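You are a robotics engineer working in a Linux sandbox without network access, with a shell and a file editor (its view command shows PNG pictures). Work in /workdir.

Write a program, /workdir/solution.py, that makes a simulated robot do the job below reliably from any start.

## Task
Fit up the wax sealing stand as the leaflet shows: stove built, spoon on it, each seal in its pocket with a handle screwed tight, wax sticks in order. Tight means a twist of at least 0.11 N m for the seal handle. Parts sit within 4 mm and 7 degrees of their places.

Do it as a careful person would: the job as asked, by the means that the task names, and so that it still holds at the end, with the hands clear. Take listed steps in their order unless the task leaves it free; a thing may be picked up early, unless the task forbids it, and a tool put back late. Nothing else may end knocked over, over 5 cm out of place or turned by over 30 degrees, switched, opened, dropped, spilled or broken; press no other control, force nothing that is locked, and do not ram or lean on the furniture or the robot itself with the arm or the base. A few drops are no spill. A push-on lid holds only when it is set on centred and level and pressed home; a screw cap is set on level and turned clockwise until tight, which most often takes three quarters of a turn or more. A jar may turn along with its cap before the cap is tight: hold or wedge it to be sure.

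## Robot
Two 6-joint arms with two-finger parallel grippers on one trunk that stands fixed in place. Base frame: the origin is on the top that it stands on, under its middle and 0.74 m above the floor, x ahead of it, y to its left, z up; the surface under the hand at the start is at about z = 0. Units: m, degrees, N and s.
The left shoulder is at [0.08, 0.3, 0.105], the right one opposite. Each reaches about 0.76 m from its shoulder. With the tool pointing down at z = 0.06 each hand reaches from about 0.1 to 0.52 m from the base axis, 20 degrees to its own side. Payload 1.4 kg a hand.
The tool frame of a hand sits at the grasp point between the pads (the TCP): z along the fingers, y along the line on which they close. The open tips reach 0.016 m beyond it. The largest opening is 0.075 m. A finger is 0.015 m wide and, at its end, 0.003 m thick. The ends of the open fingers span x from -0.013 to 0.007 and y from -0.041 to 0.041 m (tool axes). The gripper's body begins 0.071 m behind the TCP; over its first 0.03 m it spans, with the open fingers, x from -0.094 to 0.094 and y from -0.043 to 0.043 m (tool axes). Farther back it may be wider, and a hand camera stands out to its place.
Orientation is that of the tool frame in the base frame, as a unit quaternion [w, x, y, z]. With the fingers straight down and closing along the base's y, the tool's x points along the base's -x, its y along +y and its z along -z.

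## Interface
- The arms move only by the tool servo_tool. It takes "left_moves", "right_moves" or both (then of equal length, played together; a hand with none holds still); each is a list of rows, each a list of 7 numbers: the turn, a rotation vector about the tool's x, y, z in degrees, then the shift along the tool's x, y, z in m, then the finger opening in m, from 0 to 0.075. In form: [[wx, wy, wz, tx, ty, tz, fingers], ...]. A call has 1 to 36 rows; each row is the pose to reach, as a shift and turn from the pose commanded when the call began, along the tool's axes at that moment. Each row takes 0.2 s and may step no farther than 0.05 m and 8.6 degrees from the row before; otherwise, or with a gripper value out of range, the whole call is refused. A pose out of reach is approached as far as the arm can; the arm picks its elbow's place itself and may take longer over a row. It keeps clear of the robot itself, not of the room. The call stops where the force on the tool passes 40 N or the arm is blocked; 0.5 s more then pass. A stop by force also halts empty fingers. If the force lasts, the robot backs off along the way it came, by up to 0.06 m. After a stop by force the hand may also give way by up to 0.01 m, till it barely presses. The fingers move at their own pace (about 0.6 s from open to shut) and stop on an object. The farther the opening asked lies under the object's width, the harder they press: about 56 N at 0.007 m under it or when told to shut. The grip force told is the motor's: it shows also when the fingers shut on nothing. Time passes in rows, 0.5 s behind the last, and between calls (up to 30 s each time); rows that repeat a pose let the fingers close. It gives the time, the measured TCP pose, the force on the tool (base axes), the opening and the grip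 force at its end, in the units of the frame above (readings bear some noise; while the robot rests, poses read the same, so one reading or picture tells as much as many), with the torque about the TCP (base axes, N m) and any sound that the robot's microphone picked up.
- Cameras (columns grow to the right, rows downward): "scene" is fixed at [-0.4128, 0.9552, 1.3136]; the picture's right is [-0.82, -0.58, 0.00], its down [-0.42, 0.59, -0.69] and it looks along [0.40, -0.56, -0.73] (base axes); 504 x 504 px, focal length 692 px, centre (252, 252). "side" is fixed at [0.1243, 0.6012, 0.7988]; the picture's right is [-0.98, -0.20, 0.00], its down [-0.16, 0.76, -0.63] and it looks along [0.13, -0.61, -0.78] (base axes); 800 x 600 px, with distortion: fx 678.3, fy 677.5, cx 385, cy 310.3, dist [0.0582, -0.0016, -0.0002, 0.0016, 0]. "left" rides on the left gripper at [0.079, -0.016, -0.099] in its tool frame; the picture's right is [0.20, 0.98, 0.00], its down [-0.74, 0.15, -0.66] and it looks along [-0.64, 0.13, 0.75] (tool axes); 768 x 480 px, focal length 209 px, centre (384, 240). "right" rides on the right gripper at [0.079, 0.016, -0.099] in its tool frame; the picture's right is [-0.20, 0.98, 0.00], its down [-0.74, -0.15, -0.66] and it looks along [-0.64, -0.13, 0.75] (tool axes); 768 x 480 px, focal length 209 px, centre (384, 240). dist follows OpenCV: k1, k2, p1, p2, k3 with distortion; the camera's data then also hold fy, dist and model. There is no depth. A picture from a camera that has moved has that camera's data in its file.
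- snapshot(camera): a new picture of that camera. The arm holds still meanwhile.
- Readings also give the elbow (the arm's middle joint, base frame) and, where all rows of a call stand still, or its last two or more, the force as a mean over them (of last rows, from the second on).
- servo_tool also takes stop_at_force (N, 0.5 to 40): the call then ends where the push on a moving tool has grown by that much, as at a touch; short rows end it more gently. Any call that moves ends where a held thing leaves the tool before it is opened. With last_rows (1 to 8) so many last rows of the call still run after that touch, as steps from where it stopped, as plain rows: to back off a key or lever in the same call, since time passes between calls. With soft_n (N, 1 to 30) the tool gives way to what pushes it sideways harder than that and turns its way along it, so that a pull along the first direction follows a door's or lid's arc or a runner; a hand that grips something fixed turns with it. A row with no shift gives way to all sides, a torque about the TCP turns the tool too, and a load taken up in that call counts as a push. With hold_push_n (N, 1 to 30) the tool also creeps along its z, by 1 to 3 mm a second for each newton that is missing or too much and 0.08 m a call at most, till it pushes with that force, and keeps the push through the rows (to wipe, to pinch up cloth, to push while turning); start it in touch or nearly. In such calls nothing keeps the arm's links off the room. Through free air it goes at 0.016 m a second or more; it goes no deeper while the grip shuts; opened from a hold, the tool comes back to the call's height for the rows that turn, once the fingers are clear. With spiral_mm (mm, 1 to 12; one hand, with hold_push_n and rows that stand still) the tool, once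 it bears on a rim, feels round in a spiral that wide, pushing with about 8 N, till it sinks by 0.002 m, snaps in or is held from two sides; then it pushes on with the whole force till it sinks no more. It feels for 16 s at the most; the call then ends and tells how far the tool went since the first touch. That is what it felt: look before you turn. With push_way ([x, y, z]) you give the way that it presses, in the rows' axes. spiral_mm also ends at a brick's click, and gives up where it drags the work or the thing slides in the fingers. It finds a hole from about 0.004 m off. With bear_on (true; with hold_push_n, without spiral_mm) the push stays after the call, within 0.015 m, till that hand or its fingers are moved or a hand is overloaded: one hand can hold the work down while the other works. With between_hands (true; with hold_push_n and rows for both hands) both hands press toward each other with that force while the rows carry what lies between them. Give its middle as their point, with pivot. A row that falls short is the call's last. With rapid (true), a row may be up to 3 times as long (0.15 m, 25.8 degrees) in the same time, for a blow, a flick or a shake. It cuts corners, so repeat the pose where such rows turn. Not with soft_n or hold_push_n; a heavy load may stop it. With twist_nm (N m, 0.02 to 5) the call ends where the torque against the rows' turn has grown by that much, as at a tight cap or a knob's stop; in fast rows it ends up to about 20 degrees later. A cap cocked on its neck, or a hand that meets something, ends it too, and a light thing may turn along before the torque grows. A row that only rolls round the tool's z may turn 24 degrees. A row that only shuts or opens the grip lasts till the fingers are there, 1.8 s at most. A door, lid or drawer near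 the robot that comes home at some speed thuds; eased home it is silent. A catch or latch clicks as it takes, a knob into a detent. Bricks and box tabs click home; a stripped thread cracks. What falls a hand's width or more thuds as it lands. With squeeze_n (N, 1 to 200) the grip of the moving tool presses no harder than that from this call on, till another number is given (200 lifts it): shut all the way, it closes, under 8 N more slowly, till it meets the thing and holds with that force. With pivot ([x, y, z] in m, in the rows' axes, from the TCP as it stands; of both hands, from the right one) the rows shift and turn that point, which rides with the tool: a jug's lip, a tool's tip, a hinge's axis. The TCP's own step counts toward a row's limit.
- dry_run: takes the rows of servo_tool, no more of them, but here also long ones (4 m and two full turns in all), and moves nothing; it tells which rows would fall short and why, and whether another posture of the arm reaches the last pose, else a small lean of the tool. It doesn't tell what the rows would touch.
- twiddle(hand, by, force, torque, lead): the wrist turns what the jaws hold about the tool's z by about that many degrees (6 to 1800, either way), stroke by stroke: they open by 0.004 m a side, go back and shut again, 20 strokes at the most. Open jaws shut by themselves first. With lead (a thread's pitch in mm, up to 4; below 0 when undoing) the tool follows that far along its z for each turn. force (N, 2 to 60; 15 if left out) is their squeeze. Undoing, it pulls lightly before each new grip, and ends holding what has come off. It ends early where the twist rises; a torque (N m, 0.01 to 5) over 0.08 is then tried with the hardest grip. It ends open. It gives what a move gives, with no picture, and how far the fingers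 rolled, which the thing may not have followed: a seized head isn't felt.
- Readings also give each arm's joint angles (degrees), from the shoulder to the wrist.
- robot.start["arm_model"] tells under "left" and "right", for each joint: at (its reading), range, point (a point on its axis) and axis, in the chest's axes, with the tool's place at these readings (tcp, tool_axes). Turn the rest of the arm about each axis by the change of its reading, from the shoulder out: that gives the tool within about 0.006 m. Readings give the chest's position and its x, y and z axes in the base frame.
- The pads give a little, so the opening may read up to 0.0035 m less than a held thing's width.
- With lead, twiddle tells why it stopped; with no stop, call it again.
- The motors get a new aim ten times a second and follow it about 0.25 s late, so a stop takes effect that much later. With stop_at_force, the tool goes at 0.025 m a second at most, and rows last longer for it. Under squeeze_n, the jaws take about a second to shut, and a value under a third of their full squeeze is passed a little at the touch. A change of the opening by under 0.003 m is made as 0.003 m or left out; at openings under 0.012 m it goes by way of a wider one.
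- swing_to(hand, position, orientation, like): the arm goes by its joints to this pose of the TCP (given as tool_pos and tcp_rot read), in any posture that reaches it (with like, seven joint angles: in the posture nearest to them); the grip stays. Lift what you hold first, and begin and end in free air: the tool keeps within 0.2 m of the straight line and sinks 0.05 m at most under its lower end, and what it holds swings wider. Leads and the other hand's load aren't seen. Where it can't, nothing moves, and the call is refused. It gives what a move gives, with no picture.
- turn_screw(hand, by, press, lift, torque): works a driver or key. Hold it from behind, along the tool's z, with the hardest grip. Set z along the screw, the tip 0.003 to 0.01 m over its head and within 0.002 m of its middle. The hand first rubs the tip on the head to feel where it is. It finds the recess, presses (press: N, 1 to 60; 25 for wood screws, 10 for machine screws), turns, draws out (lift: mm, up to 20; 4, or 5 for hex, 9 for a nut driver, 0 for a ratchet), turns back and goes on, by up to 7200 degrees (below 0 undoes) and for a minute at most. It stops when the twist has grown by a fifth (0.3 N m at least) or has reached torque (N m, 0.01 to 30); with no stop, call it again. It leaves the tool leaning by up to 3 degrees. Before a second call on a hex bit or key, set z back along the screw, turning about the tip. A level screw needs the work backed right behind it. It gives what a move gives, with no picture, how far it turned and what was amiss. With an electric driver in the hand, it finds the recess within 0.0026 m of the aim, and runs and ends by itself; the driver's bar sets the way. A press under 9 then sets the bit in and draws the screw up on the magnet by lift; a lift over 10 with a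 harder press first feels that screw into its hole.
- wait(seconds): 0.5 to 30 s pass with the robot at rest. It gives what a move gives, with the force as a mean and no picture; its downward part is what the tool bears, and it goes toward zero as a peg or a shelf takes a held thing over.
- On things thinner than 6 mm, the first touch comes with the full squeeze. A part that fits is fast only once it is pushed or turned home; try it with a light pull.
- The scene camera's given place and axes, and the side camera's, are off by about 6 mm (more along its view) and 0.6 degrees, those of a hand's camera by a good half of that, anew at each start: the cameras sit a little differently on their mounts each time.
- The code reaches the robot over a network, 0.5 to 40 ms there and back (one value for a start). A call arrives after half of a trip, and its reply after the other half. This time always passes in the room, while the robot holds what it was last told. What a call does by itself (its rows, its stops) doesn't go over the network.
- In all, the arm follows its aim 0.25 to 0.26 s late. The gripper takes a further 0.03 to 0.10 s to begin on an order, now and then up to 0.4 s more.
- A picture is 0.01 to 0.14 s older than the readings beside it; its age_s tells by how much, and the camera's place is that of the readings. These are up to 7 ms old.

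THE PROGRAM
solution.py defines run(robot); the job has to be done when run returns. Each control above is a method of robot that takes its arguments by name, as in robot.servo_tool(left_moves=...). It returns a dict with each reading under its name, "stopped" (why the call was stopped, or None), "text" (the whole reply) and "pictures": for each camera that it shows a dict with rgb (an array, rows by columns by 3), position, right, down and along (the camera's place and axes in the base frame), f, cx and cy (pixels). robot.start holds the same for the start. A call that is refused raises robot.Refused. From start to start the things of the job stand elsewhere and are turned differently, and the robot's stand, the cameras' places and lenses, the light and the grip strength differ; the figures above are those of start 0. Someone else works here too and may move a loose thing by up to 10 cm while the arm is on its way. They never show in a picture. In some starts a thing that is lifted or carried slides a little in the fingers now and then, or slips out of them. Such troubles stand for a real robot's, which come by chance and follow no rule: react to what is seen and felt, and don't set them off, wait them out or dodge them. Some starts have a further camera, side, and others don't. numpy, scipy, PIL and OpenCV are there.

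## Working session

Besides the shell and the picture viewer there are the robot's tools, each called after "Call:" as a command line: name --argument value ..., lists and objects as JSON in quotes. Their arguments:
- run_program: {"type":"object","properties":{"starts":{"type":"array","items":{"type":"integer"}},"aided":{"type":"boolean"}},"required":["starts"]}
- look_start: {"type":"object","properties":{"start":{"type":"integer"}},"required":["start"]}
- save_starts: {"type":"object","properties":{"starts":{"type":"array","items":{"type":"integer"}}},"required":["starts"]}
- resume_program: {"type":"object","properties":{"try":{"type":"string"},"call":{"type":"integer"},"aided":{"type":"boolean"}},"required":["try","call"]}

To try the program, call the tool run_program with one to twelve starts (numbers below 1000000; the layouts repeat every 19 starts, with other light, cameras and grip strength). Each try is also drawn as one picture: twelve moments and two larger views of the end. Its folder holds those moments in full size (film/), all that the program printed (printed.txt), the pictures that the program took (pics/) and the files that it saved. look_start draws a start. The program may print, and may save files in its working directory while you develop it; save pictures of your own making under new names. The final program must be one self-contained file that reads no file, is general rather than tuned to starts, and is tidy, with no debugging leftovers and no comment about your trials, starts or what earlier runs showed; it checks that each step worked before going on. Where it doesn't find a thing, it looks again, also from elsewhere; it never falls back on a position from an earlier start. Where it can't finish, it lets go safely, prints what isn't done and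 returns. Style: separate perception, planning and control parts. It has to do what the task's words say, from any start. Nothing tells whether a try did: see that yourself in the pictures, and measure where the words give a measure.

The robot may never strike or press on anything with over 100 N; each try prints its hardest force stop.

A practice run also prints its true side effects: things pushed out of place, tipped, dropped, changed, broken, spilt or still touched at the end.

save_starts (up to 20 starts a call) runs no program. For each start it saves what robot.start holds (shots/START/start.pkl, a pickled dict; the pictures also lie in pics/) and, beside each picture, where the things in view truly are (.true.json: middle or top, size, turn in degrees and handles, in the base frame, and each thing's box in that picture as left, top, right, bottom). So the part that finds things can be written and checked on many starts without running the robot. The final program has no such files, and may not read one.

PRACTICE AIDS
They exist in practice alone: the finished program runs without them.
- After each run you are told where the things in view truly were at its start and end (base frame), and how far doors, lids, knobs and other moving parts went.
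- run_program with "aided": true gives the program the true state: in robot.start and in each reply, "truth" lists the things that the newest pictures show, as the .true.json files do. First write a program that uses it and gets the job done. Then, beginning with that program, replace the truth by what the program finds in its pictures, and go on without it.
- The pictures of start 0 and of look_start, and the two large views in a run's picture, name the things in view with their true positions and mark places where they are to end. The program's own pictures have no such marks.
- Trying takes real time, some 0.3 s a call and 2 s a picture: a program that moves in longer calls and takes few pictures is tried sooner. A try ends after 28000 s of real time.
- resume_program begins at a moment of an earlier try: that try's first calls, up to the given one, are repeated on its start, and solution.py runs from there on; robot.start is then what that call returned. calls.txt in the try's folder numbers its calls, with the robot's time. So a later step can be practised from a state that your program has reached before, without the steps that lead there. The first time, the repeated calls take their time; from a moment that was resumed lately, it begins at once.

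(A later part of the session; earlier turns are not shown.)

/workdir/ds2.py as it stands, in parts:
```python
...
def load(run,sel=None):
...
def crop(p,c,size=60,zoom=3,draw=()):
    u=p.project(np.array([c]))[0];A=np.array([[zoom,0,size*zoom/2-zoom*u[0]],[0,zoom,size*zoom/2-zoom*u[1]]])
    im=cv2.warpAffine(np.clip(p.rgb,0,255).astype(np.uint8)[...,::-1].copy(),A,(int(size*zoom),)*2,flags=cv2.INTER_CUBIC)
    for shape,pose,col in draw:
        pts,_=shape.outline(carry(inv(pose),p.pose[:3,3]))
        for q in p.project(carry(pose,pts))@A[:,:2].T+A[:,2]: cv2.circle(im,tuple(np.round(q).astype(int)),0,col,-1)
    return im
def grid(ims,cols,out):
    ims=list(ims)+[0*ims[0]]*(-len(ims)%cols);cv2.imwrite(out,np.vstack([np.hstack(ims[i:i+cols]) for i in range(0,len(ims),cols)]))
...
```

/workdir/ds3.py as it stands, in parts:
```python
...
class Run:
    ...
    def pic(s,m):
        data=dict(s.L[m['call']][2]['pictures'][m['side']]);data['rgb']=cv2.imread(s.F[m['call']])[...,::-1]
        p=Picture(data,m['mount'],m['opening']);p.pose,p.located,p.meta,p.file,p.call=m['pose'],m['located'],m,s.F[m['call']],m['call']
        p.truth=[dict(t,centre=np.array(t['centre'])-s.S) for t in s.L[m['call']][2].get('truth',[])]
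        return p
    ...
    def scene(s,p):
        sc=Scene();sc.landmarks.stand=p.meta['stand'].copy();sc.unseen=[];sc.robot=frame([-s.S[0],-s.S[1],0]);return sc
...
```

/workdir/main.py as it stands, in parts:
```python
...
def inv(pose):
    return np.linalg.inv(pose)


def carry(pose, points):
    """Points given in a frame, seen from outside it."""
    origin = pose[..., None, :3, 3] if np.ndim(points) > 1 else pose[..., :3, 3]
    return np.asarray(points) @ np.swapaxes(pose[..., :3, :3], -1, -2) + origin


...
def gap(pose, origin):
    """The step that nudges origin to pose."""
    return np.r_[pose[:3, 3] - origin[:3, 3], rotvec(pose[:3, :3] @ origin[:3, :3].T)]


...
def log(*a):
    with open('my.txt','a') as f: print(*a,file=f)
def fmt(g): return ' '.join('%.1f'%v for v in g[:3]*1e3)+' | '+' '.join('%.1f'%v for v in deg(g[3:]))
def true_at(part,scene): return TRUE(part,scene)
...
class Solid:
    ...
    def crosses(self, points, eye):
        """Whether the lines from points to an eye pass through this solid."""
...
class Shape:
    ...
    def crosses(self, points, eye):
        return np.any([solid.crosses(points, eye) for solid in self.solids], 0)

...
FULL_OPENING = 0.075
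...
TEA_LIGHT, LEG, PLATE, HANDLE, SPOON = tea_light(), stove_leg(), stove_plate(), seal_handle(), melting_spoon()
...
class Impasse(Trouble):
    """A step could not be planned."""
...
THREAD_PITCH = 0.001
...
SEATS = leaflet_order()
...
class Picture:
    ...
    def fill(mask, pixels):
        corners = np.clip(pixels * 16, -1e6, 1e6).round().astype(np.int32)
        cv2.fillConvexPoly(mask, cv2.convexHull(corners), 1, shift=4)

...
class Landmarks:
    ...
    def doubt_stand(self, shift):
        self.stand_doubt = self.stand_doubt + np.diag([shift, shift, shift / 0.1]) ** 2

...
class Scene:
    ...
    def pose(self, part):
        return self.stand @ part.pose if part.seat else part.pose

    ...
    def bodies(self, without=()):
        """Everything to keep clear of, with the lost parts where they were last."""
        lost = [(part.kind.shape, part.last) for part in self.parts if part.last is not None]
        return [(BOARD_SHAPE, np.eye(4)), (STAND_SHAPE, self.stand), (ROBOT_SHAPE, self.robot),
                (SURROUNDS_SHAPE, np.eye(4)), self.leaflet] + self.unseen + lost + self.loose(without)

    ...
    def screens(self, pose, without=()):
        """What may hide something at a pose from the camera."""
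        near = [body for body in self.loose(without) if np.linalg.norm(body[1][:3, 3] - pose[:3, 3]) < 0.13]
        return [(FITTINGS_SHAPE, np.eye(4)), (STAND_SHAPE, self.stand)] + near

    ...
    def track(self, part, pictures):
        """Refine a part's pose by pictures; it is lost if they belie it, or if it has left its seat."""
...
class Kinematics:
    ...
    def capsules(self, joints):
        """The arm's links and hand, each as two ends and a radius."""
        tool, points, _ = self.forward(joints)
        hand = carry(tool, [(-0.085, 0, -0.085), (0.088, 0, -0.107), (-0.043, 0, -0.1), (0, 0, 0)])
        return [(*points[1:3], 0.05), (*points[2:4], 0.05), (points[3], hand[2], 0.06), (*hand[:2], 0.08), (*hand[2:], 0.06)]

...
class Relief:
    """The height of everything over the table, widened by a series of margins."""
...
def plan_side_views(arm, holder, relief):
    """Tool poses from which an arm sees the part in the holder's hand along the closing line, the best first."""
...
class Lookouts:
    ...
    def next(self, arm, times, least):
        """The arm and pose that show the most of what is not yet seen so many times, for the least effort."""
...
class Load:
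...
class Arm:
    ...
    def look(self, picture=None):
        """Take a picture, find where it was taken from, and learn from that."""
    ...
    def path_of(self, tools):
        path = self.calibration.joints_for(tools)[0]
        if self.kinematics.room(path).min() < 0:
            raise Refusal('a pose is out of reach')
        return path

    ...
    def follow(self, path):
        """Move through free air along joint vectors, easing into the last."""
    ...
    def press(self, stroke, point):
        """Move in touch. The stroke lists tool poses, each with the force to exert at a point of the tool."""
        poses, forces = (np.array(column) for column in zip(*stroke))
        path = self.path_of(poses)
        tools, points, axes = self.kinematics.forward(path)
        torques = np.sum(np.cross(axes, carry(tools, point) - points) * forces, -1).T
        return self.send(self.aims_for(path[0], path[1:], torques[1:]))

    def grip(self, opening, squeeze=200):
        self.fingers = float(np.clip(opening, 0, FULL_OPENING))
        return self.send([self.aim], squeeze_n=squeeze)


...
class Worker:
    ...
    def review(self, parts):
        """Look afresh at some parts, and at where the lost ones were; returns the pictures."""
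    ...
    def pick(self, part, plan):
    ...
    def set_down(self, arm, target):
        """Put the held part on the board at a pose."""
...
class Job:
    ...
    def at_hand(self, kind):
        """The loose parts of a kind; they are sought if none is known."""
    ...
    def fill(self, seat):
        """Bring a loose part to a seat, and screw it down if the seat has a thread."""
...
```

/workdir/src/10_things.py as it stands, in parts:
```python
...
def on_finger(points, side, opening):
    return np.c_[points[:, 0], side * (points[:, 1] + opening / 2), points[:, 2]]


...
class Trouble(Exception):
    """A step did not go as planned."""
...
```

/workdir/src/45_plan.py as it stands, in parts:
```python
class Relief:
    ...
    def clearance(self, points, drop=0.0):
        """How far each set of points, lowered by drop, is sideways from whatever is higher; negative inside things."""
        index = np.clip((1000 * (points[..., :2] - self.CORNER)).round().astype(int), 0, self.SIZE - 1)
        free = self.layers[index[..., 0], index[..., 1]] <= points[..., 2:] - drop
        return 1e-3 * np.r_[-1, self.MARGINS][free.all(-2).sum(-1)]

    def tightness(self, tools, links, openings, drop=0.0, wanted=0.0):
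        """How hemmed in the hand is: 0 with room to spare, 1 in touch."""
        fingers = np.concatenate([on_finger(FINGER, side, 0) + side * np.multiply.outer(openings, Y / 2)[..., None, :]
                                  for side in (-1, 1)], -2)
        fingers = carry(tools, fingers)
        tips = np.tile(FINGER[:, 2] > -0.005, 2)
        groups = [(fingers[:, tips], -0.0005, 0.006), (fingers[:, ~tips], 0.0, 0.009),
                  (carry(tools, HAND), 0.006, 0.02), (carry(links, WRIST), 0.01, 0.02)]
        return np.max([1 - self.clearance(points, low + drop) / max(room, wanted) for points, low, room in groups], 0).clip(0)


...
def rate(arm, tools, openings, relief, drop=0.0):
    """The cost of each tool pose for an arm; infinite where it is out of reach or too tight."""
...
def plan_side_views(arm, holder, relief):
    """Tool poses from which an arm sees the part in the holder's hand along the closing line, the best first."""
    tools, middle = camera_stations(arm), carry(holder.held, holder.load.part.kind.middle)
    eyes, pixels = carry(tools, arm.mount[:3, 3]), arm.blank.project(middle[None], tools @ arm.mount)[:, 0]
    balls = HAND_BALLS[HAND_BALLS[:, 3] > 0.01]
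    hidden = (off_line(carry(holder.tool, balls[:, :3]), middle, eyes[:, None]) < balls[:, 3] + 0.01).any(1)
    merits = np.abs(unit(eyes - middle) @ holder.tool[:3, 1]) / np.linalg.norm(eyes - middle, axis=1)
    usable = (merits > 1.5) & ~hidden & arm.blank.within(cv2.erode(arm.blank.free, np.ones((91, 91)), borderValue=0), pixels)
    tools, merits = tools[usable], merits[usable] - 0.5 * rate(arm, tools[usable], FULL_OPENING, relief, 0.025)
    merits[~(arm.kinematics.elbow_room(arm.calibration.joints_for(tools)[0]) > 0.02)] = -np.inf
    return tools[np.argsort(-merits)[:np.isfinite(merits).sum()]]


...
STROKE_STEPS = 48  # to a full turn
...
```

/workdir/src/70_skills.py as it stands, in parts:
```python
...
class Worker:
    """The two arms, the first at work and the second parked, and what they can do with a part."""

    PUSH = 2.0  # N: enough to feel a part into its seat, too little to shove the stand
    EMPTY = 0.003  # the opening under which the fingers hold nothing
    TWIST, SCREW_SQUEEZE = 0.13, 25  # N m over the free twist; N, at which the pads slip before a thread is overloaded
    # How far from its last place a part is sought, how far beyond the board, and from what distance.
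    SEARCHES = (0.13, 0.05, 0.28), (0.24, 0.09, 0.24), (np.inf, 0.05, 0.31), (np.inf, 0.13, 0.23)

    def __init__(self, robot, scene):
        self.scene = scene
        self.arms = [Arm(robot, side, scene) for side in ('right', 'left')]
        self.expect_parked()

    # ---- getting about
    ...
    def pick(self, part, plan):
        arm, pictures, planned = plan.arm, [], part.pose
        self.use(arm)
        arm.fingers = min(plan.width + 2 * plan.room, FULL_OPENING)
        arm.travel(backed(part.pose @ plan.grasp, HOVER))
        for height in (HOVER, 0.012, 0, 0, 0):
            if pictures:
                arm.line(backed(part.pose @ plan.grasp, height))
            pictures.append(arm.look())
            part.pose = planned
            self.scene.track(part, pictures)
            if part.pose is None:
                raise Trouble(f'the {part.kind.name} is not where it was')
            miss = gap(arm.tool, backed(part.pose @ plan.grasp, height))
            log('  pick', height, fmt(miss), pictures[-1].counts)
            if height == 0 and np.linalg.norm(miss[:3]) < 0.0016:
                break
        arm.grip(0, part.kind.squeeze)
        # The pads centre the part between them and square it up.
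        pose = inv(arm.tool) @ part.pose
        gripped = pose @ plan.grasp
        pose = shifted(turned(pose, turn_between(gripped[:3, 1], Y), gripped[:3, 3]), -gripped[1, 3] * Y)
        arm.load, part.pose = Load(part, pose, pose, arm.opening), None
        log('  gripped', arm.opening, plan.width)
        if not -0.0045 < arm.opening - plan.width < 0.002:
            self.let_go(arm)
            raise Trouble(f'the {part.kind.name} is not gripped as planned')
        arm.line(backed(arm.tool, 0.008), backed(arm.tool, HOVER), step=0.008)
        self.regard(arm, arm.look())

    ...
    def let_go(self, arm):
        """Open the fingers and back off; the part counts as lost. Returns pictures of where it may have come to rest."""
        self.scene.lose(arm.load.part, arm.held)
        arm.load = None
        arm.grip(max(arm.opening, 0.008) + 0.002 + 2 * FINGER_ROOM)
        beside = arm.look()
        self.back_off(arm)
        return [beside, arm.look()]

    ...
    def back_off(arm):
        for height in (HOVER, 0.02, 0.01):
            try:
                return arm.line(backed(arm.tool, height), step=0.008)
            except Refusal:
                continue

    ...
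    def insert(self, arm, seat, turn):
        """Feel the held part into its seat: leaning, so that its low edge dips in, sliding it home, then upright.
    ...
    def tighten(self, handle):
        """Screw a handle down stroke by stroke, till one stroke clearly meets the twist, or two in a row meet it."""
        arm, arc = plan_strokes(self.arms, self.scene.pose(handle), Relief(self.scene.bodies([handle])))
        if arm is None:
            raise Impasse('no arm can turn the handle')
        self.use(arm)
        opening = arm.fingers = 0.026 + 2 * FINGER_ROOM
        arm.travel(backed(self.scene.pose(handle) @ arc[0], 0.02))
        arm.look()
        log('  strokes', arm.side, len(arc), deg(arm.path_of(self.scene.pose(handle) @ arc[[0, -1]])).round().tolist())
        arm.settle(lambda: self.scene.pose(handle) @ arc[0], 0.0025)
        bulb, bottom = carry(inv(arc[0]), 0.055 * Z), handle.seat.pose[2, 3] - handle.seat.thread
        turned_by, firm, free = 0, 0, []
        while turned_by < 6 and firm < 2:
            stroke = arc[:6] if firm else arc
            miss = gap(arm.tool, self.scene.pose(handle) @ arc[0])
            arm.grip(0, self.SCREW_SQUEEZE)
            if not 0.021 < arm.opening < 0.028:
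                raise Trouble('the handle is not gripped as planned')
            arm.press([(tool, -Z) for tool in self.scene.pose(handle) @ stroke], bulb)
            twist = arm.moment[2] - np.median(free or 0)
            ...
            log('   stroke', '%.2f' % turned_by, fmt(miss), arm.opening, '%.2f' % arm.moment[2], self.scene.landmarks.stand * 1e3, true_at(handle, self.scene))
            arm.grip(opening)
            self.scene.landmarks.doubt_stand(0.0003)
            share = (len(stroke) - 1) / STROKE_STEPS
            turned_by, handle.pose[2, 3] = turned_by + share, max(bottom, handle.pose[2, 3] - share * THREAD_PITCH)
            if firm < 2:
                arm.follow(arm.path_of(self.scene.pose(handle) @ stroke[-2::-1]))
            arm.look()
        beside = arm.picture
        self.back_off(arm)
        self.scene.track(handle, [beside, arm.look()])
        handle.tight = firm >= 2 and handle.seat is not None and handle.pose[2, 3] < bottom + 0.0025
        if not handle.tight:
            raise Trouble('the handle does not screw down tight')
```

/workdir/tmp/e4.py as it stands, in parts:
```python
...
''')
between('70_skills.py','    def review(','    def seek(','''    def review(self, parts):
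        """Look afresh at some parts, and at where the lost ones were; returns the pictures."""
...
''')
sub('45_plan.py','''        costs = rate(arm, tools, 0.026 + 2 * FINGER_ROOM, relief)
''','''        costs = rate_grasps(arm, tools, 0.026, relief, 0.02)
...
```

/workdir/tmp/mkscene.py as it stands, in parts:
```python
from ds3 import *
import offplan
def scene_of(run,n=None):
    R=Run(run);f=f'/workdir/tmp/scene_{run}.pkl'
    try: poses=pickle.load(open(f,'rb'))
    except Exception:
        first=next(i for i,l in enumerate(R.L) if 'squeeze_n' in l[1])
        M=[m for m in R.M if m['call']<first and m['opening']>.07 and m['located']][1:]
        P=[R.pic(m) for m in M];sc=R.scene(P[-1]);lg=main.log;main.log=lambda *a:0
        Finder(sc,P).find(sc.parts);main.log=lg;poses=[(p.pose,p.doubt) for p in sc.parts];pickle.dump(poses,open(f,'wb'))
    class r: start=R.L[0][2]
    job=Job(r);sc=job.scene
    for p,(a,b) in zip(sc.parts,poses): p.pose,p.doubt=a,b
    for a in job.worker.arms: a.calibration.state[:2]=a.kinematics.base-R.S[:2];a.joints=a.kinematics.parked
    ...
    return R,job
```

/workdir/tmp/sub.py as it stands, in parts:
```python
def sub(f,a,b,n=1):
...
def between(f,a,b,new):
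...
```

View /workdir/tmp/a.png

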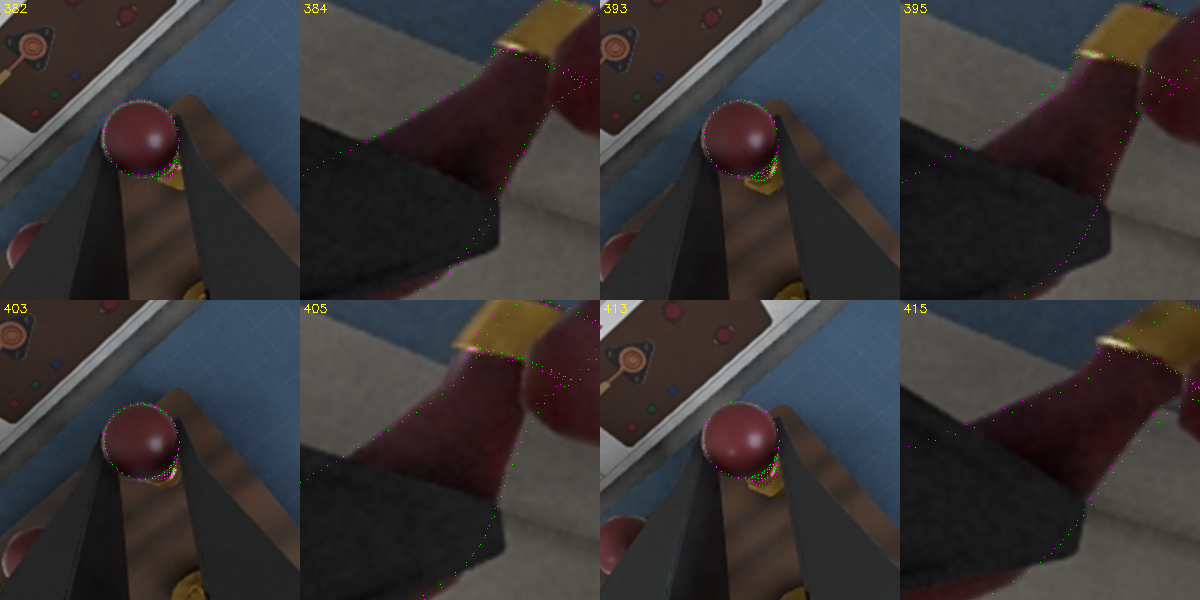

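```bash
cd /workdir && cat > tmp/s6.py <<'E'
import glob,numpy as np
S=[]
for f in glob.glob('/workdir/runs/01[89]*/my.txt'):
    cur=[]
    for l in open(f):
        if l.startswith('  pick 0 '): cur.append([float(x) for x in l.split('|')[0].split()[2:]])
        if l.startswith('  gripped') and cur: S.append(np.array(cur));cur=[]
n=lambda a:np.linalg.norm(a,axis=-1)
print(len(S),np.percentile([n(s[0]) for s in S],[25,50,75,90,100]).round(1),np.mean([s[0] for s in S],0).round(2))
for s in S:
    if len(s)>2: print(n(s).round(1),end=' ')
print();print([len(s) for s in S].count(2))
E
./py tmp/s6.py; cat > tmp/s7.py <<'E'
from ds3 import *
np.set_printoptions(precision=2,suppress=True,linewidth=200)
for run,a,b in [('019_start48',466,480),('019_start52',495,510)]:
    R=Run(run)
    for i in range(a,b):
        n,k,r=R.L[i]
        if n=='servo_tool': print(i,len(k['right_moves']),np.array(k['right_moves'][-1][3:6])*1e3,np.array(r['right_tool_pos'])*1e3,r['right_force'],r['right_moment'],r['right_opening'])
E
./py tmp/s7.py
```

```text
153 [ 0.9  1.3  2.2  3.1 22. ] [ 0.46 -0.04  0.55]
[1.8 3.3 1.4] [2.5 5.  1.7] [4.3 1.9 1.7] [2.3 1.8 1.3] [3.1 2.  1.8] [2.  3.5 1. ] [2.1 2.7 3.3] [2.2 2.1 2.3] [3.8 4.3 4.4] [2.8 2.7 2. ] [4.1 1.8 2.1] [2.3 1.6 1. ] [3.9 1.7 1.1] [2.8 2.7 2.4] [2.  1.8 1.3] [22.  18.3 15.7] [17.  11.2  8.3] [8.1 4.6 3.3] [3.1 2.9 2.5] [2.2 2.4 1.9] [1.8 2.  2. ] [2.  1.7 3.1] [3.  3.1 3.2] [2.6 1.9 2. ] [4.  4.2 4.5] [4.  3.5 3. ] [3.6 3.2 2.8] [2.3 2.8 2.3] [4.2 4.3 5. ] [3.2 1.9 2.9] [1.7 1.6 1.7] [2.1 3.2 2.1] [2.2 2.1 2.2] [3.2 3.4 3.4 3.4] [1.9 2.  1.9] [2.  3.  1.5] [1.6 1.7 3.1] [3.1 3.  2.3] [2.3 2.1 4.7] [2.4 3.8 1.8] [2.4 1.9 1.7] 
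21
467 22 [-110.95 -137.38  165.4 ] [ 454.3 -332.1   55.8] [0.4, -0.3, 0.2] [-0.02, 0.02, -0.03] 0.0374
469 5 [ 0.75  3.89 18.93] [ 460.2 -328.4   39.1] [-0.4, -0.2, 0.8] [0.0, 0.01, -0.01] 0.0374
471 5 [-3.43  0.14 11.55] [ 465.3 -328.6   31.6] [0.0, -1.4, 4.2] [-0.09, 0.11, 0.01] 0.0374
473 5 [-3.91 -2.38  2.13] [ 465.5 -328.6   31.4] [0.4, -2.1, 6.3] [-0.07, 0.13, 0.02] 0.0374
475 5 [  2.12   6.18 -13.81] [ 465.6 -328.5   32.4] [1.1, -1.9, 2.3] [-0.02, 0.05, 0.02] 0.0374
477 1 [ 0. -0. -0.] [ 465.4 -328.4   32. ] [0.9, -1.9, 1.4] [0.01, 0.0, -0.01] 0.0246
478 8 [  0.61   4.11 -38.11] [ 456.4 -331.4   53.6] [1.1, 0.0, -1.5] [0.02, -0.03, -0.01] 0.0246
496 15 [ 186.31 -151.65    6.04] [ 476.2 -376.4   53.4] [-2.8, -0.5, -0.3] [-0.02, 0.02, -0.01] 0.0377
498 5 [ 3.08  7.83 23.02] [ 478.9 -377.5   35.6] [0.0, -0.2, 0.5] [0.0, 0.02, -0.01] 0.0377
500 5 [-0.32 -0.54 11.36] [ 480.7 -378.6   27.1] [0.3, 1.6, 4.0] [0.12, 0.02, -0.02] 0.0377
502 5 [0.24 0.23 1.06] [ 480.7 -378.6   27. ] [0.7, 0.8, 4.9] [0.13, 0.06, -0.03] 0.0377
504 5 [0.43 0.02 0.94] [ 480.6 -378.6   27. ] [1.9, 2.1, 6.7] [0.14, 0.05, -0.03] 0.0377
506 1 [0. 0. 0.] [ 480.2 -379.    26.1] [0.8, 0.9, 4.6] [0.02, 0.03, 0.0] 0.0246
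507 8 [ -4.41  -3.78 -57.27] [ 476.3 -370.8   53.6] [-0.2, 0.1, -2.1] [0.02, 0.0, -0.01] 0.0246
509 28 [ -64.02  230.18 -119.67] [ 380.3 -130.6  127.2] [0.8, 0.1, -0.2] [-0.03, 0.0, -0.01] 0.0246
```

```bash
cd /workdir && cat > tmp/s8.py <<'E'
from ds3 import *
ims=[]
for run,c in [('019_start48',468),('019_start48',474),('019_start52',497),('019_start52',503)]:
    R=Run(run);m=next(m for m in R.M if m['call']==c);p=R.pic(m);T=m['tool']
    print(run,c,(T[:3,3]*1e3).round(),T[:3,:3].T.round(2).tolist(),[ (carry(T,on_finger(FINGER,s,m['opening']))[:,2].min()*1e3).round(1) for s in(-1,1)],(carry(T,HAND)[:,2].min()*1e3).round(),[( (t['centre']*1e3).round(),t['tilt']) for t in p.truth if 'handle' in t['name'] and t['centre'][2]<.04])
    ims.append(crop(p,T[:3,3],260,2,[(FITTINGS_SHAPE,np.eye(4),(0,255,0))]))
grid(ims,2,'tmp/a.png')
E
./py tmp/s8.py
```

```text
019_start48 468 [  47. -320.   57.] [[-0.3, 0.92, 0.23], [0.94, 0.24, 0.25], [0.17, 0.3, -0.94]] [np.float64(37.1), np.float64(46.9)] 87.0 [(array([  54., -299.,   20.]), 84)]
019_start48 474 [  58. -318.   33.] [[-0.29, 0.92, 0.25], [0.94, 0.23, 0.26], [0.19, 0.31, -0.93]] [np.float64(12.7), np.float64(23.1)] 61.0 [(array([  54., -299.,   20.]), 84)]
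019_start52 497 [  69. -314.   57.] [[-0.8, -0.6, 0.07], [-0.6, 0.76, -0.26], [0.1, -0.25, -0.96]] [np.float64(47.3), np.float64(37.0)] 103.0 [(array([  60., -331.,   20.]), 84)]
019_start52 503 [  74. -315.   31.] [[-0.78, -0.62, 0.07], [-0.61, 0.75, -0.26], [0.11, -0.25, -0.96]] [np.float64(21.4), np.float64(11.1)] 77.0 [(array([  60., -331.,   20.]), 84)]
```

View /workdir/tmp/a.png

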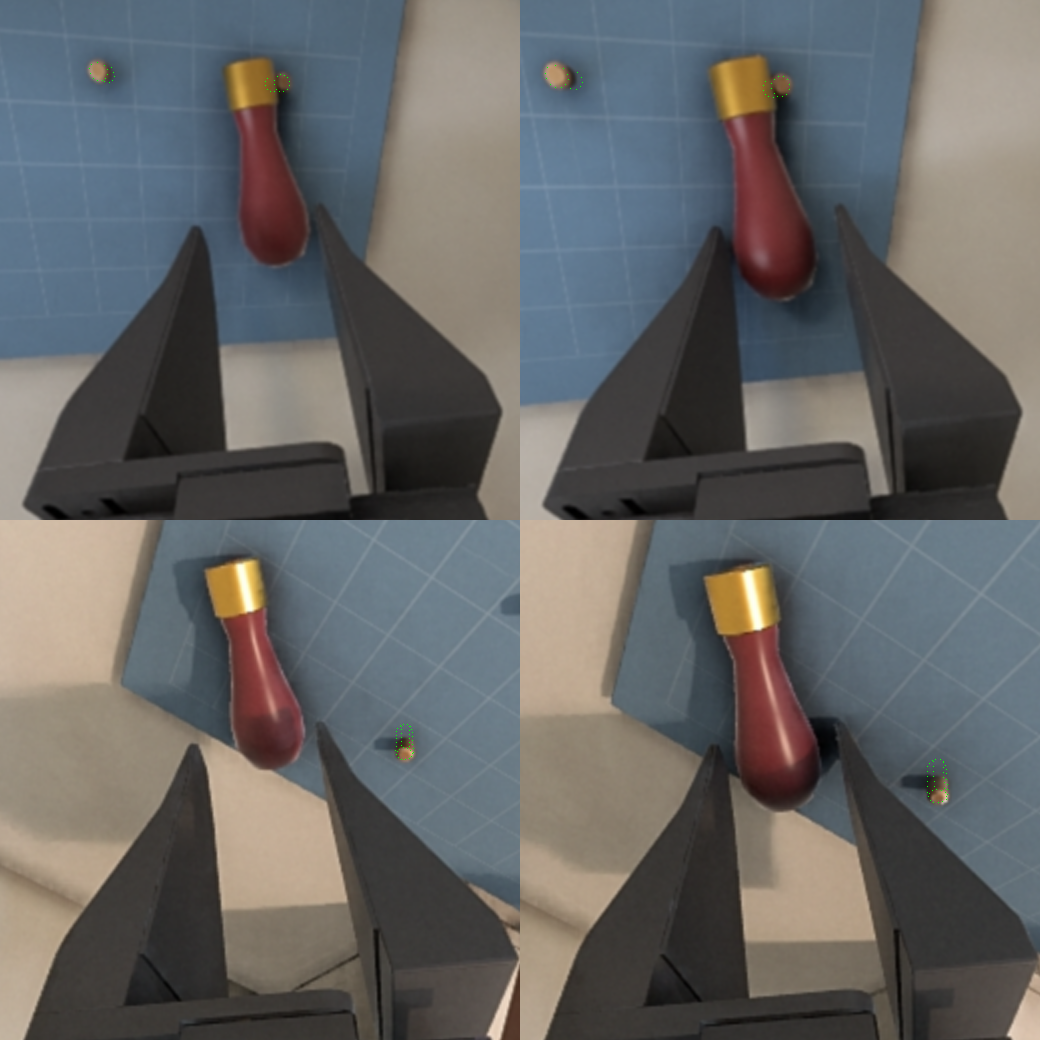

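```bash
cd /workdir && python - <<'E'
import sys;sys.path.insert(0,'/workdir/tmp')
from sub import *
sub('45_plan.py',"""        return np.max([1 - self.clearance(points, low + drop) / max(room, wanted) for points, low, room in groups], 0).clip(0)
""","""        grazing = 0.4 * (self.clearance(fingers[:, tips], drop + 0.003) < 0)
        return np.max([grazing] + [1 - self.clearance(points, low + drop) / max(room, wanted) for points, low, room in groups], 0)
""")
sub('45_plan.py',"""    tools, merits = tools[usable], merits[usable] - 0.5 * rate(arm, tools[usable], FULL_OPENING, relief, 0.025)
""","""    tools, eyes, merits = tools[usable], eyes[usable], merits[usable]
    for shape, place in holder.scene.screens(holder.held, [holder.load.part]):
        feet = np.broadcast_to((inv(place) @ holder.held)[:3, 3], eyes.shape)
        merits[shape.crosses(feet, carry(inv(place), eyes))] /= 3
    merits -= 0.5 * rate(arm, tools, FULL_OPENING, relief, 0.025)
""")
sub('70_skills.py',"""        arm.grip(0, part.kind.squeeze)
        # The pads""","""        if np.linalg.norm(miss[:3]) > 0.006:
            raise Trouble(f'the hand does not get to the {part.kind.name}')
        arm.grip(0, part.kind.squeeze)
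        # The pads""")
sub('70_skills.py',"""    TWIST, SCREW_SQUEEZE = 0.13, 25  # N m over the free twist; N, at which the pads slip before a thread is overloaded
""","""    TWIST = 0.17  # N m over the free twist: a handle is tight, with a margin for the reading
    SCREW_SQUEEZE = 25  # N: the pads slip before a thread is overloaded
""")
sub('70_skills.py',"till one stroke clearly meets the twist, or two in a row meet it.","till a stroke meets the twist; squeeze harder if the pads slip early.")
between('70_skills.py',"        turned_by, firm, free = 0, 0, []","        beside = arm.picture","""        turned_by, twist, firm, free = 0, 0, 0, []
        while turned_by < 6 and firm < 6 and twist < self.TWIST:
            if turned_by:
                arm.follow(arm.path_of(self.scene.pose(handle) @ arc[-2::-1]))
                arm.look()
            miss = gap(arm.tool, self.scene.pose(handle) @ arc[0])
            arm.grip(0, self.SCREW_SQUEEZE * 1.2 ** max(firm - 1, 0))
            if not 0.021 < arm.opening < 0.028:
                raise Trouble('the handle is not gripped as planned')
            arm.press([(tool, -Z) for tool in self.scene.pose(handle) @ arc], bulb)
            twist = arm.moment[2] - np.median(free or 0)
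            firm = firm + 1 if twist > self.TWIST / 2 else 0
            free += [arm.moment[2]] * (not firm)
            log('   stroke', '%.2f' % turned_by, fmt(miss), arm.opening, '%.2f' % twist, self.scene.landmarks.stand * 1e3, true_at(handle, self.scene))
            arm.grip(opening)
            self.scene.landmarks.doubt_stand(0.0003)
            turned_by, handle.pose[2, 3] = turned_by + share, max(bottom, handle.pose[2, 3] - share * THREAD_PITCH)
""")
sub('70_skills.py',"        beside = arm.picture\n        self.back_off(arm)\n        self.scene.track(handle","        beside = arm.look()\n        self.back_off(arm)\n        self.scene.track(handle")
sub('70_skills.py',"handle.tight = firm >= 2 and handle.seat","handle.tight = twist >= self.TWIST and handle.seat")
sub('70_skills.py',"        turned_by, twist, firm, free = 0, 0, 0, []\n","        share, turned_by, twist, firm, free = (len(arc) - 1) / STROKE_STEPS, 0, 0, 0, []\n")
E
./build.sh; grep -h stroke runs/01[89]*/my.txt | grep -v strokes | awk '{s=$11; printf "%s ", s; if ($2=="0.00") printf "\n"}' | head -40
```

```text
0.02 
0.03 0.01 0.05 0.02 0.05 0.02 0.04 0.05 0.03 0.16 0.24 0.33 0.02 
0.03 0.03 0.04 0.01 0.01 -0.03 -0.02 0.02 0.24 0.18 0.02 
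0.01 0.04 0.04 0.00 0.00 0.05 -0.03 0.03 0.30 0.29 0.04 
0.01 0.04 0.06 0.02 0.03 0.04 0.01 0.03 0.01 0.26 0.25 0.03 
0.08 0.03 0.03 0.04 0.05 0.07 0.03 0.03 0.27 0.25 -0.01 
-0.01 0.02 -0.06 -0.01 0.02 -0.01 0.01 0.05 0.14 0.25 0.01 
0.03 0.01 0.02 0.01 0.03 0.00 0.01 0.03 0.19 0.27 -0.02 
0.02 -0.02 0.01 0.00 0.01 0.05 0.04 0.03 0.21 0.27 0.02 
0.01 0.02 -0.01 0.04 0.01 0.01 0.01 0.04 0.21 0.27 0.01 
0.01 0.00 0.00 -0.02 0.00 -0.02 0.02 0.04 0.28 0.27 0.02 
0.05 0.00 0.03 0.00 -0.01 0.05 0.01 -0.04 0.19 0.21 0.05 
0.00 0.03 0.01 0.04 0.02 -0.01 0.03 0.00 0.11 0.16 0.16 0.00 
-0.02 -0.01 0.03 0.01 -0.01 0.04 0.00 0.04 0.18 0.11 0.20 0.05 
-0.04 -0.02 0.07 0.00 0.02 0.00 0.07 0.01 0.16 0.16 0.01 
0.01 -0.01 -0.01 0.04 -0.02 0.01 -0.01 0.04 0.26 0.02 
0.00 0.01 0.03 0.03 0.03 0.02 0.03 0.02 0.21 0.02 
-0.01 0.00 -0.03 -0.01 0.04 0.02 0.03 0.00 0.19 -0.01 
-0.02 0.03 -0.03 0.00 -0.01 -0.01 -0.01 0.05 0.17 0.27 0.02 
-0.01 0.01 -0.01 -0.02 0.00 0.00 0.00 0.01 0.09 0.25 0.00 
0.02 0.04 -0.01 0.04 0.02 0.00 0.03 0.05 0.02 0.17 0.23 0.02 
0.02 0.04 0.00 -0.02 -0.02 0.02 -0.02 -0.02 0.17 0.20 0.01 
-0.02 0.01 -0.03 0.01 0.01 0.03 0.01 0.03 0.22 
```

```bash
cd /workdir && ./py tmp/undef.py main.py | grep undefined; ./py tmp/offplan.py 0 8 10 12 15 && cat > tmp/s9.py <<'E'
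from mkscene import *
R,job=scene_of('019_start47');sc=job.scene
m=next(m for m in R.M if m['call']==382);a=job.worker.arms[0];o=job.worker.arms[1]
h=[p for p in sc.parts if p.kind is HANDLE]
for p,s in zip(h[:1],[s for s in SEATS if s.kind is HANDLE]): p.pose,p.seat=s.pose,s
a.joints=a.path_of(m['tool']);a.load=Load(h[1],m['load'][1],m['load'][1],.024);h[1].pose=a.held
o.blank=R.pic(next(m for m in R.M if m['side']=='left'));o.kinematics.other=a.kinematics.capsules(a.joints)
t=time.time();T=plan_side_views(o,a,Relief(sc.bodies()));print(len(T),time.time()-t);print((carry(inv(a.tool),carry(T[:20:4],o.mount[:3,3]))*1e3).round())
E
sed -i '1a import time' tmp/s9.py; ./py tmp/s9.py
```

```text
undefined TRUE true_at
undefined HELD true_held
undefined NOW now
0 tea li:l1.4 stove :l0.8 stove :l0.9 stove :l0.9 stove :l1.8 square:r1.3 hexago:r1.4 oval s:r1.1 seal h:r2.0/r21 seal h:r2.6/r21 seal h:Sr3.0>r1.4/r21 meltin:l1.9 red wa:l0.8 green :l1.0 blue w:l0.9 4s
8 tea li:l1.4 stove :l0.9 stove :l0.9 stove :l0.9 stove :l1.6 square:r1.6 hexago:r1.5 oval s:r1.7 seal h:r2.9/r19 seal h:r3.2/r21 seal h:Sr1.1>r1.4/r21 meltin:l1.9 red wa:l0.9 green :l1.0 blue w:l0.9 3s
10 tea li:l1.4 stove :l1.0 stove :l1.1 stove :l1.1 stove :l2.2 square:r1.4 hexago:r1.6 oval s:r1.2 seal h:r2.3/r21 seal h:Sr4.2>r1.4/r21 seal h:r5.8/r21 meltin:FAIL red wa:l1.0 green :l1.1 blue w:l1.1 6s
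12 tea li:r1.5 stove :l1.1 stove :r1.1 stove :l1.2 stove :l12.8 square:r1.2 hexago:r1.3 oval s:r1.1 seal h:r1.9/r21 seal h:r2.7/r21 seal h:r4.7/r21 meltin:l4.1 red wa:l1.1 green :l1.2 blue w:l1.2 2s
15 tea li:l1.6 stove :l1.1 stove :l1.2 stove :l1.2 stove :r1.6 square:r1.4 hexago:r1.5 oval s:r1.4 seal h:r2.7/r21 seal h:r4.0/r21 seal h:Sr1.2>r1.3/r21 meltin:r2.8 red wa:l1.1 green :l1.3 blue w:l1.2 4s
15 0.05539822578430176
[[-111. -187. -134.]
 [-165. -229. -210.]
 [-201. -286. -242.]
 [-159. -407. -183.]]
```

```bash
cd /workdir && python - <<'E'
import sys;sys.path.insert(0,'/workdir/tmp')
from sub import *
between('80_job.py',"    def plan(self, seat):","    def fill(self",'''    def plan(self, seat):
        """The part that goes to a seat most easily, and the plan for it. One is staged first if that is far easier."""
        def cheapest(planner):
            plans = [(part, planner(self.worker.arms, kind, part.pose, targets, relief)) for part, relief in reliefs.items()]
            return min([(plan.cost, part, plan) for part, plan in plans if plan], key=itemgetter(0), default=(np.inf, None, None))

        kind = seat.kind
        for stagings in range(3):
            targets = self.scene.stand @ seat.pose @ kind.symmetry
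            reliefs = {part: Relief(self.scene.bodies([part])) for part in self.at_hand(kind)}
            direct = cheapest(plan_move)
            cost, part, plan = cheapest(plan_staging) if direct[0] > 6 and stagings < 2 else direct
            if cost + 2 >= direct[0]:
                break
            log(' staging', part.kind.name, plan.arm.side, plan.target[:3, 3] * 1e3, cost, direct[0])
            self.worker.pick(part, plan)
            self.worker.set_down(plan.arm, plan.target)
        if direct[2] is None:
            self.worker.review(reliefs)
            raise Impasse(f'there is no way to take the {kind.name} to its place')
        return direct[1:]

''')
E
./build.sh; ./py tmp/undef.py main.py | grep undefined
```

```text
undefined TRUE true_at
undefined HELD true_held
undefined NOW now
```

Call:
run_program --starts '[71,75,50,49]' --aided true

```text
start 71: the program ran to its end; ended at 1296 s after 680 calls; force stops 0; side effects: none; picture: runs/020_start71/film.png
truly, at the start (base frame, m): tea light middle [0.176, 0.056, 0.014], turned 31.0 degrees; stove leg middle [0.377, 0.14, 0.044], turned -90.0 degrees; stove leg middle [0.422, 0.14, 0.044], turned -90.0 degrees; stove leg middle [0.467, 0.14, 0.044], turned -90.0 degrees; stove plate middle [0.245, -0.291, 0.013], turned -123.0 degrees; melting spoon middle [0.173, -0.123, 0.007], turned -94.0 degrees; square seal middle [0.325, -0.267, 0.023], turned -104.0 degrees; hexagon seal middle [0.298, -0.219, 0.023], turned -88.0 degrees; oval seal middle [0.481, -0.283, 0.023], turned 63.0 degrees; sealing wax stick middle [0.422, 0.205, 0.054], turned -90.0 degrees; sealing wax stick middle [0.467, 0.205, 0.054], turned -90.0 degrees; sealing wax stick middle [0.377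, 0.205, 0.054], turned -90.0 degrees; seal handle middle [0.315, -0.363, 0.02], turned -158.0 degrees; seal handle middle [0.312, -0.421, 0.02], turned -79.0 degrees; seal handle middle [0.467, -0.391, 0.02], turned -63.0 degrees; sealing stand middle [0.407, -0.06, 0.051], turned -90.0 degrees
truly, at the end (base frame, m): tea light middle [0.431, -0.019, 0.04], turned 134.0 degrees; stove leg middle [0.454, -0.006, 0.054], turned -104.0 degrees; stove leg middle [0.431, -0.046, 0.054], turned -116.0 degrees; stove leg middle [0.408, -0.006, 0.054], turned -128.0 degrees; stove plate middle [0.432, -0.026, 0.085], turned -91.0 degrees; melting spoon middle [0.43, 0.023, 0.088], turned -90.0 degrees; square seal middle [0.442, -0.099, 0.045], turned -92.0 degrees; hexagon seal middle [0.443, -0.165, 0.045], turned -33.0 degrees; oval seal middle [0.375, -0.133, 0.045], turned 87.0 degrees; sealing wax stick middle [0.362, 0.053, 0.064], turned -90.0 degrees; sealing wax stick middle [0.362, 0.013, 0.064], turned 180.0 degrees; sealing wax stick middle [0.362, -0.027, 0.064], turned -180.0 degrees; seal handle middle [0.442, -0.099, 0.085], turned 73.0 degrees; seal handle middle [0.443, -0.165, 0.085], turned -156.0 degrees; seal handle middle [0.375, -0.133, 0.085], turned -116.0 degrees; sealing stand middle [0.406, -0.06, 0.051], turned -90.0 degrees
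Trouble: the hexagon seal is not where it was.
The stand is fitted up.

start 75: the program ran to its end; ended at 1369 s after 715 calls; force stops 0; side effects: none; picture: runs/020_start75/film.png
truly, at the start (base frame, m): tea light middle [0.184, 0.077, 0.016], turned 176.0 degrees; stove leg middle [0.377, 0.24, 0.044], turned -90.0 degrees; stove leg middle [0.422, 0.24, 0.044], turned -90.0 degrees; stove leg middle [0.467, 0.24, 0.044], turned -90.0 degrees; stove plate middle [0.282, 0.004, 0.013], turned -77.0 degrees; melting spoon middle [0.191, 0.244, 0.012], turned -167.0 degrees; square seal middle [0.308, -0.094, 0.023], turned 3.0 degrees; hexagon seal middle [0.448, -0.163, 0.023], turned -76.0 degrees; oval seal middle [0.322, -0.139, 0.023], turned -81.0 degrees; sealing wax stick middle [0.422, 0.305, 0.054], turned -90.0 degrees; sealing wax stick middle [0.467, 0.305, 0.054], turned -90.0 degrees; sealing wax stick middle [0.377, 0.305, 0.054], turned -90.0 degrees; seal handle middle [0.405, -0.332, 0.018], turned -92.0 degrees; seal handle middle [0.402, -0.265, 0.02], turned -6.0 degrees; seal handle middle [0.333, -0.291, 0.02], turned 29.0 degrees; sealing stand middle [0.407, 0.04, 0.051], turned -90.0 degrees
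truly, at the end (base frame, m): tea light middle [0.431, 0.081, 0.04], turned -153.0 degrees; stove leg middle [0.454, 0.093, 0.054], turned -108.0 degrees; stove leg middle [0.431, 0.053, 0.054], turned -119.0 degrees; stove leg middle [0.408, 0.093, 0.054], turned -112.0 degrees; stove plate middle [0.432, 0.074, 0.085], turned -90.0 degrees; melting spoon middle [0.431, 0.124, 0.088], turned -90.0 degrees; square seal middle [0.442, 0.0, 0.045], turned -1.0 degrees; hexagon seal middle [0.442, -0.066, 0.045], turned -93.0 degrees; oval seal middle [0.374, -0.033, 0.045], turned -93.0 degrees; sealing wax stick middle [0.362, 0.152, 0.064], turned -90.0 degrees; sealing wax stick middle [0.362, 0.112, 0.064], turned -91.0 degrees; sealing wax stick middle [0.362, 0.072, 0.064], turned -91.0 degrees; seal handle middle [0.374, -0.033, 0.085], turned -130.0 degrees; seal handle middle [0.442, -0.066, 0.085], turned -127.0 degrees; seal handle middle [0.442, 0.0, 0.085], turned -112.0 degrees; blue work board middle [0.347, 0.04, 0.013], turned -90.0 degrees
Trouble: the hexagon seal is not where it was.
The stand is fitted up.

start 50: the program ran to its end; ended at 1141 s after 614 calls; force stops 0; side effects: none; picture: runs/020_start50/film.png
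truly, at the start (base frame, m): tea light middle [0.23, 0.063, 0.016], turned 25.0 degrees; stove leg middle [0.327, 0.09, 0.044], turned -90.0 degrees; stove leg middle [0.372, 0.09, 0.044], turned -90.0 degrees; stove leg middle [0.417, 0.09, 0.044], turned -90.0 degrees; stove plate middle [0.123, 0.011, 0.011], turned -161.0 degrees; melting spoon middle [0.17, 0.17, 0.016], turned 65.0 degrees; square seal middle [0.325, -0.277, 0.023], turned -177.0 degrees; hexagon seal middle [0.417, -0.31, 0.023], turned -90.0 degrees; oval seal middle [0.274, -0.298, 0.023], turned -155.0 degrees; sealing wax stick middle [0.372, 0.155, 0.054], turned -90.0 degrees; sealing wax stick middle [0.417, 0.155, 0.054], turned -90.0 degrees; sealing wax stick middle [0.327, 0.155, 0.054], turned -90.0 degrees; seal handle middle [0.344, -0.37, 0.021], turned -152.0 degrees; seal handle middle [0.346, -0.451, 0.021], turned 7.0 degrees; seal handle middle [0.47, -0.359, 0.015], turned -136.0 degrees; sealing stand middle [0.357, -0.11, 0.051], turned -90.0 degrees
truly, at the end (base frame, m): tea light middle [0.382, -0.07, 0.04], turned 5.0 degrees; stove leg middle [0.404, -0.056, 0.054], turned -106.0 degrees; stove leg middle [0.381, -0.096, 0.054], turned -110.0 degrees; stove leg middle [0.358, -0.056, 0.054], turned -127.0 degrees; stove plate middle [0.387, -0.066, 0.085], turned 30.0 degrees; melting spoon middle [0.38, -0.026, 0.088], turned -90.0 degrees; square seal middle [0.392, -0.149, 0.045], turned 178.0 degrees; hexagon seal middle [0.393, -0.215, 0.045], turned -93.0 degrees; oval seal middle [0.324, -0.183, 0.045], turned -90.0 degrees; sealing wax stick middle [0.311, 0.003, 0.064], turned -180.0 degrees; sealing wax stick middle [0.312, -0.037, 0.064],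 turned 180.0 degrees; sealing wax stick middle [0.312, -0.077, 0.064], turned -179.0 degrees; seal handle middle [0.393, -0.215, 0.085], turned -158.0 degrees; seal handle middle [0.392, -0.149, 0.085], turned -114.0 degrees; seal handle middle [0.47, -0.359, 0.015], turned -140.0 degrees; sealing stand middle [0.356, -0.109, 0.051], turned -90.0 degrees
Trouble: the tea light is not where it was.
Trouble: the seal handle is not where it was.
Trouble: there is no way to take the seal handle to its place.
Trouble: there is no way to take the seal handle to its place.
Trouble: there is no way to take the seal handle to its place.
Not done: seal handle.

start 49: the program ran to its end; ended at 1284 s after 657 calls; force stops 0; side effects: none; picture: runs/020_start49/film.png
truly, at the start (base frame, m): tea light middle [0.289, 0.201, 0.016], turned -69.0 degrees; stove leg middle [0.377, 0.19, 0.044], turned -90.0 degrees; stove leg middle [0.422, 0.19, 0.044], turned -90.0 degrees; stove leg middle [0.467, 0.19, 0.044], turned -90.0 degrees; stove plate middle [0.257, -0.31, 0.013], turned 133.0 degrees; melting spoon middle [0.17, 0.091, 0.011], turned 135.0 degrees; square seal middle [0.407, -0.21, 0.023], turned -90.0 degrees; hexagon seal middle [0.455, -0.199, 0.023], turned 61.0 degrees; oval seal middle [0.315, -0.221, 0.023], turned 165.0 degrees; sealing wax stick middle [0.422, 0.255, 0.054], turned -90.0 degrees; sealing wax stick middle [0.467, 0.255, 0.054], turned -90.0 degrees; sealing wax stick middle [0.377, 0.255, 0.054], turned -90.0 degrees; seal handle middle [0.37, -0.363, 0.02], turned 10.0 degrees; seal handle middle [0.466, -0.373, 0.02], turned 34.0 degrees; seal handle middle [0.509, -0.325, 0.018], turned -74.0 degrees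; sealing stand middle [0.407, -0.01, 0.051], turned -90.0 degrees
truly, at the end (base frame, m): tea light middle [0.431, 0.03, 0.04], turned -88.0 degrees; stove leg middle [0.454, 0.045, 0.054], turned -106.0 degrees; stove leg middle [0.431, 0.005, 0.054], turned -105.0 degrees; stove leg middle [0.408, 0.044, 0.054], turned -121.0 degrees; stove plate middle [0.426, 0.034, 0.085], turned 150.0 degrees; melting spoon middle [0.43, 0.074, 0.088], turned -89.0 degrees; square seal middle [0.442, -0.049, 0.045], turned -92.0 degrees; hexagon seal middle [0.443, -0.115, 0.045], turned 87.0 degrees; oval seal middle [0.375, -0.082, 0.045], turned -92.0 degrees; sealing wax stick middle [0.361, 0.103, 0.064], turned -90.0 degrees; sealing wax stick middle [0.361, 0.063, 0.064], turned -90.0 degrees; sealing wax stick middle [0.362, 0.023, 0.064], turned -90.0 degrees; seal handle middle [0.442, -0.049, 0.085], turned -175.0 degrees; seal handle middle [0.375, -0.082, 0.085], turned -175.0 degrees; seal handle middle [0.443, -0.115, 0.085], turned -102.0 degrees; sealing stand middle [0.406, -0.009, 0.051], turned -90.0 degrees
Trouble: a pose is out of reach.
The stand is fitted up.
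```

```bash
cd /workdir; ./py tmp/audit.py '020*'
```

```text
== 020_start49 ['END [] 1284/657']
  30 weak tea light  track tea light 0.2 0.2 0 | 0.1 0.1 0 92 0.40
  32 weak tea light  track tea light 0.2 0.3 0 | 0.1 0.2 0 180 0.41
  118 again stove plate  hover 30.0 0.3 0.3 -0.6 | 0.5 -0.4 0 [ 57 39 21 9 117] [-1. 1.1 7.4]
  208 twist seal handle  stroke 3.75 -0.4 -0.3 1.3 | -0.1 0 0 0.0246 0.19 [-0.8 1.2 5.8] (35 -39 85 y-176 t0)
  239 twist seal handle  stroke 3.75 0.0 -0.6 0.2 | 0 0.2 0.1 0.0246 0.18 [-0.6 1. 5.2] (36 -105 85 y-102 t0)
  287 slid melting spoo  WITNESS 2 [125. 122. -22.] 0.1 -4.7 1.5 | 19.7 0.3 6.8 207 0.33 0.53 T(1 -0 -0 t20/21)
  288 ! melting spoo TROUBLE a pose is out of reach t 1074/519 attempt:2291 fill:2281 place:2168 insert:2137 settle:1849 line:1840 path_of:1776
  306 slid melting spoo  WITNESS 2 [-129. -118. -25.] -0.2 -0.6 -0.3 | 2.8 -0.8 -1.0 133 0.44 0.51 T(-0 -0 -0 t3/2)
== 020_start50 ["END ['seal handle'] 1141/614"]
  28 weak tea light  track tea light 0.0 0 0.0 | 0.0 0.0 0 92 0.00
  29 ! tea light TROUBLE the tea light is not where it was t 110/39 attempt:2291 fill:2280 pick:1998
  194 weak seal handle  track seal handle 0.0 -0.1 0 | 0 0.0 0 85 0.13
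  195 ! seal handle TROUBLE the seal handle is not where it was t 441/280 attempt:2291 fill:2280 pick:1998
  242 miss seal handle  pick 0 0.3 0.8 3.0 | 0.1 -0.1 0.1 [ 0 6 0 0 152]
  265 twist seal handle  stroke 3.75 -0.2 0.7 -0.1 | 0.1 0 0.0 0.0246 0.19 [-0.6 1.1 5.4] (36 -105 85 y-158 t0)
  269 ! seal handle TROUBLE there is no way to take the seal handle to its place t 910/466 attempt:2291 fill:2277 plan:2271
  274 ! seal handle TROUBLE there is no way to take the seal handle to its place t 927/475 attempt:2291 fill:2277 plan:2271
  277 ! seal handle TROUBLE there is no way to take the seal handle to its place t 936/480 attempt:2291 fill:2277 plan:2271
  290 miss melting spoo  pick 0 1.2 -0.2 2.1 | 0 -0.3 -0.2 [ 0 0 27 6 102]
  340 weak green wax st  track green wax stick 0.5 0.1 -0.1 | 0.1 -0.4 0.7 123 0.40
== 020_start71 ['END [] 1296/680']
  36 slid tea light  WITNESS 2 [ -54. -223. -64.] -1.1 0 -0.4 | 0.0 -2.9 0 125 0.49 0.60 T(0 -0 1 t7/6)
  138 weak hexagon seal  track hexagon seal 0.0 0.0 0.0 | 0.0 0 0 90 0.00
  139 ! hexagon seal TROUBLE the hexagon seal is not where it was t 322/214 attempt:2291 fill:2280 pick:1998
  256 miss seal handle  pick 0 0.2 1.4 2.4 | 0.2 0 -0.2 [ 0 13 0 11 115]
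  268 again seal handle  hover -120.0 0 0.1 1.0 | 0.1 -0.5 0.0 [ 0 6 0 2 11] [-0.7 0.8 5. ]
  287 twist seal handle  stroke 4.17 -0.2 0 -0.7 | -0.1 -0.1 -0.1 0.0247 0.18 [-0.4 0.7 0.1] (-32 -73 85 y-116 t0)
== 020_start75 ['END [] 1368/715']
  89 off stove leg  WITNESS 2 [ -35. -212. -13.] -0.2 0.2 -2.5 | -0.1 0.1 0.1 63 0.58 0.69 T(0 1 3 t10/10)
  95 again stove leg  hover -180.0 1.1 -0.2 -0.9 | 0.2 0.1 0 [88 36 43 6 44] [-0.2 0.2 2.8]
  139 weak hexagon seal  track hexagon seal 0.0 0.0 0.0 | 0 0.0 0.0 90 0.01
  140 ! hexagon seal TROUBLE the hexagon seal is not where it was t 315/211 attempt:2291 fill:2280 pick:1998
  215 twist seal handle  stroke 4.50 -0.4 -0.5 -0.6 | -0.2 0 -0.3 0.0246 0.17 [-0.6 0.4 -2.3] (35 -40 87 y-113 t0)
  284 ! seal handle  staging melting spoon left [-102.8 278.5 9.2] 4.231618471690981 inf
  370 again blue wax sti  hover 135.0 1.6 -0.9 0.3 | 0 -0.3 0.1 [ 6 31 86 1 120] [-1.1 -0.3 -4.8]
```

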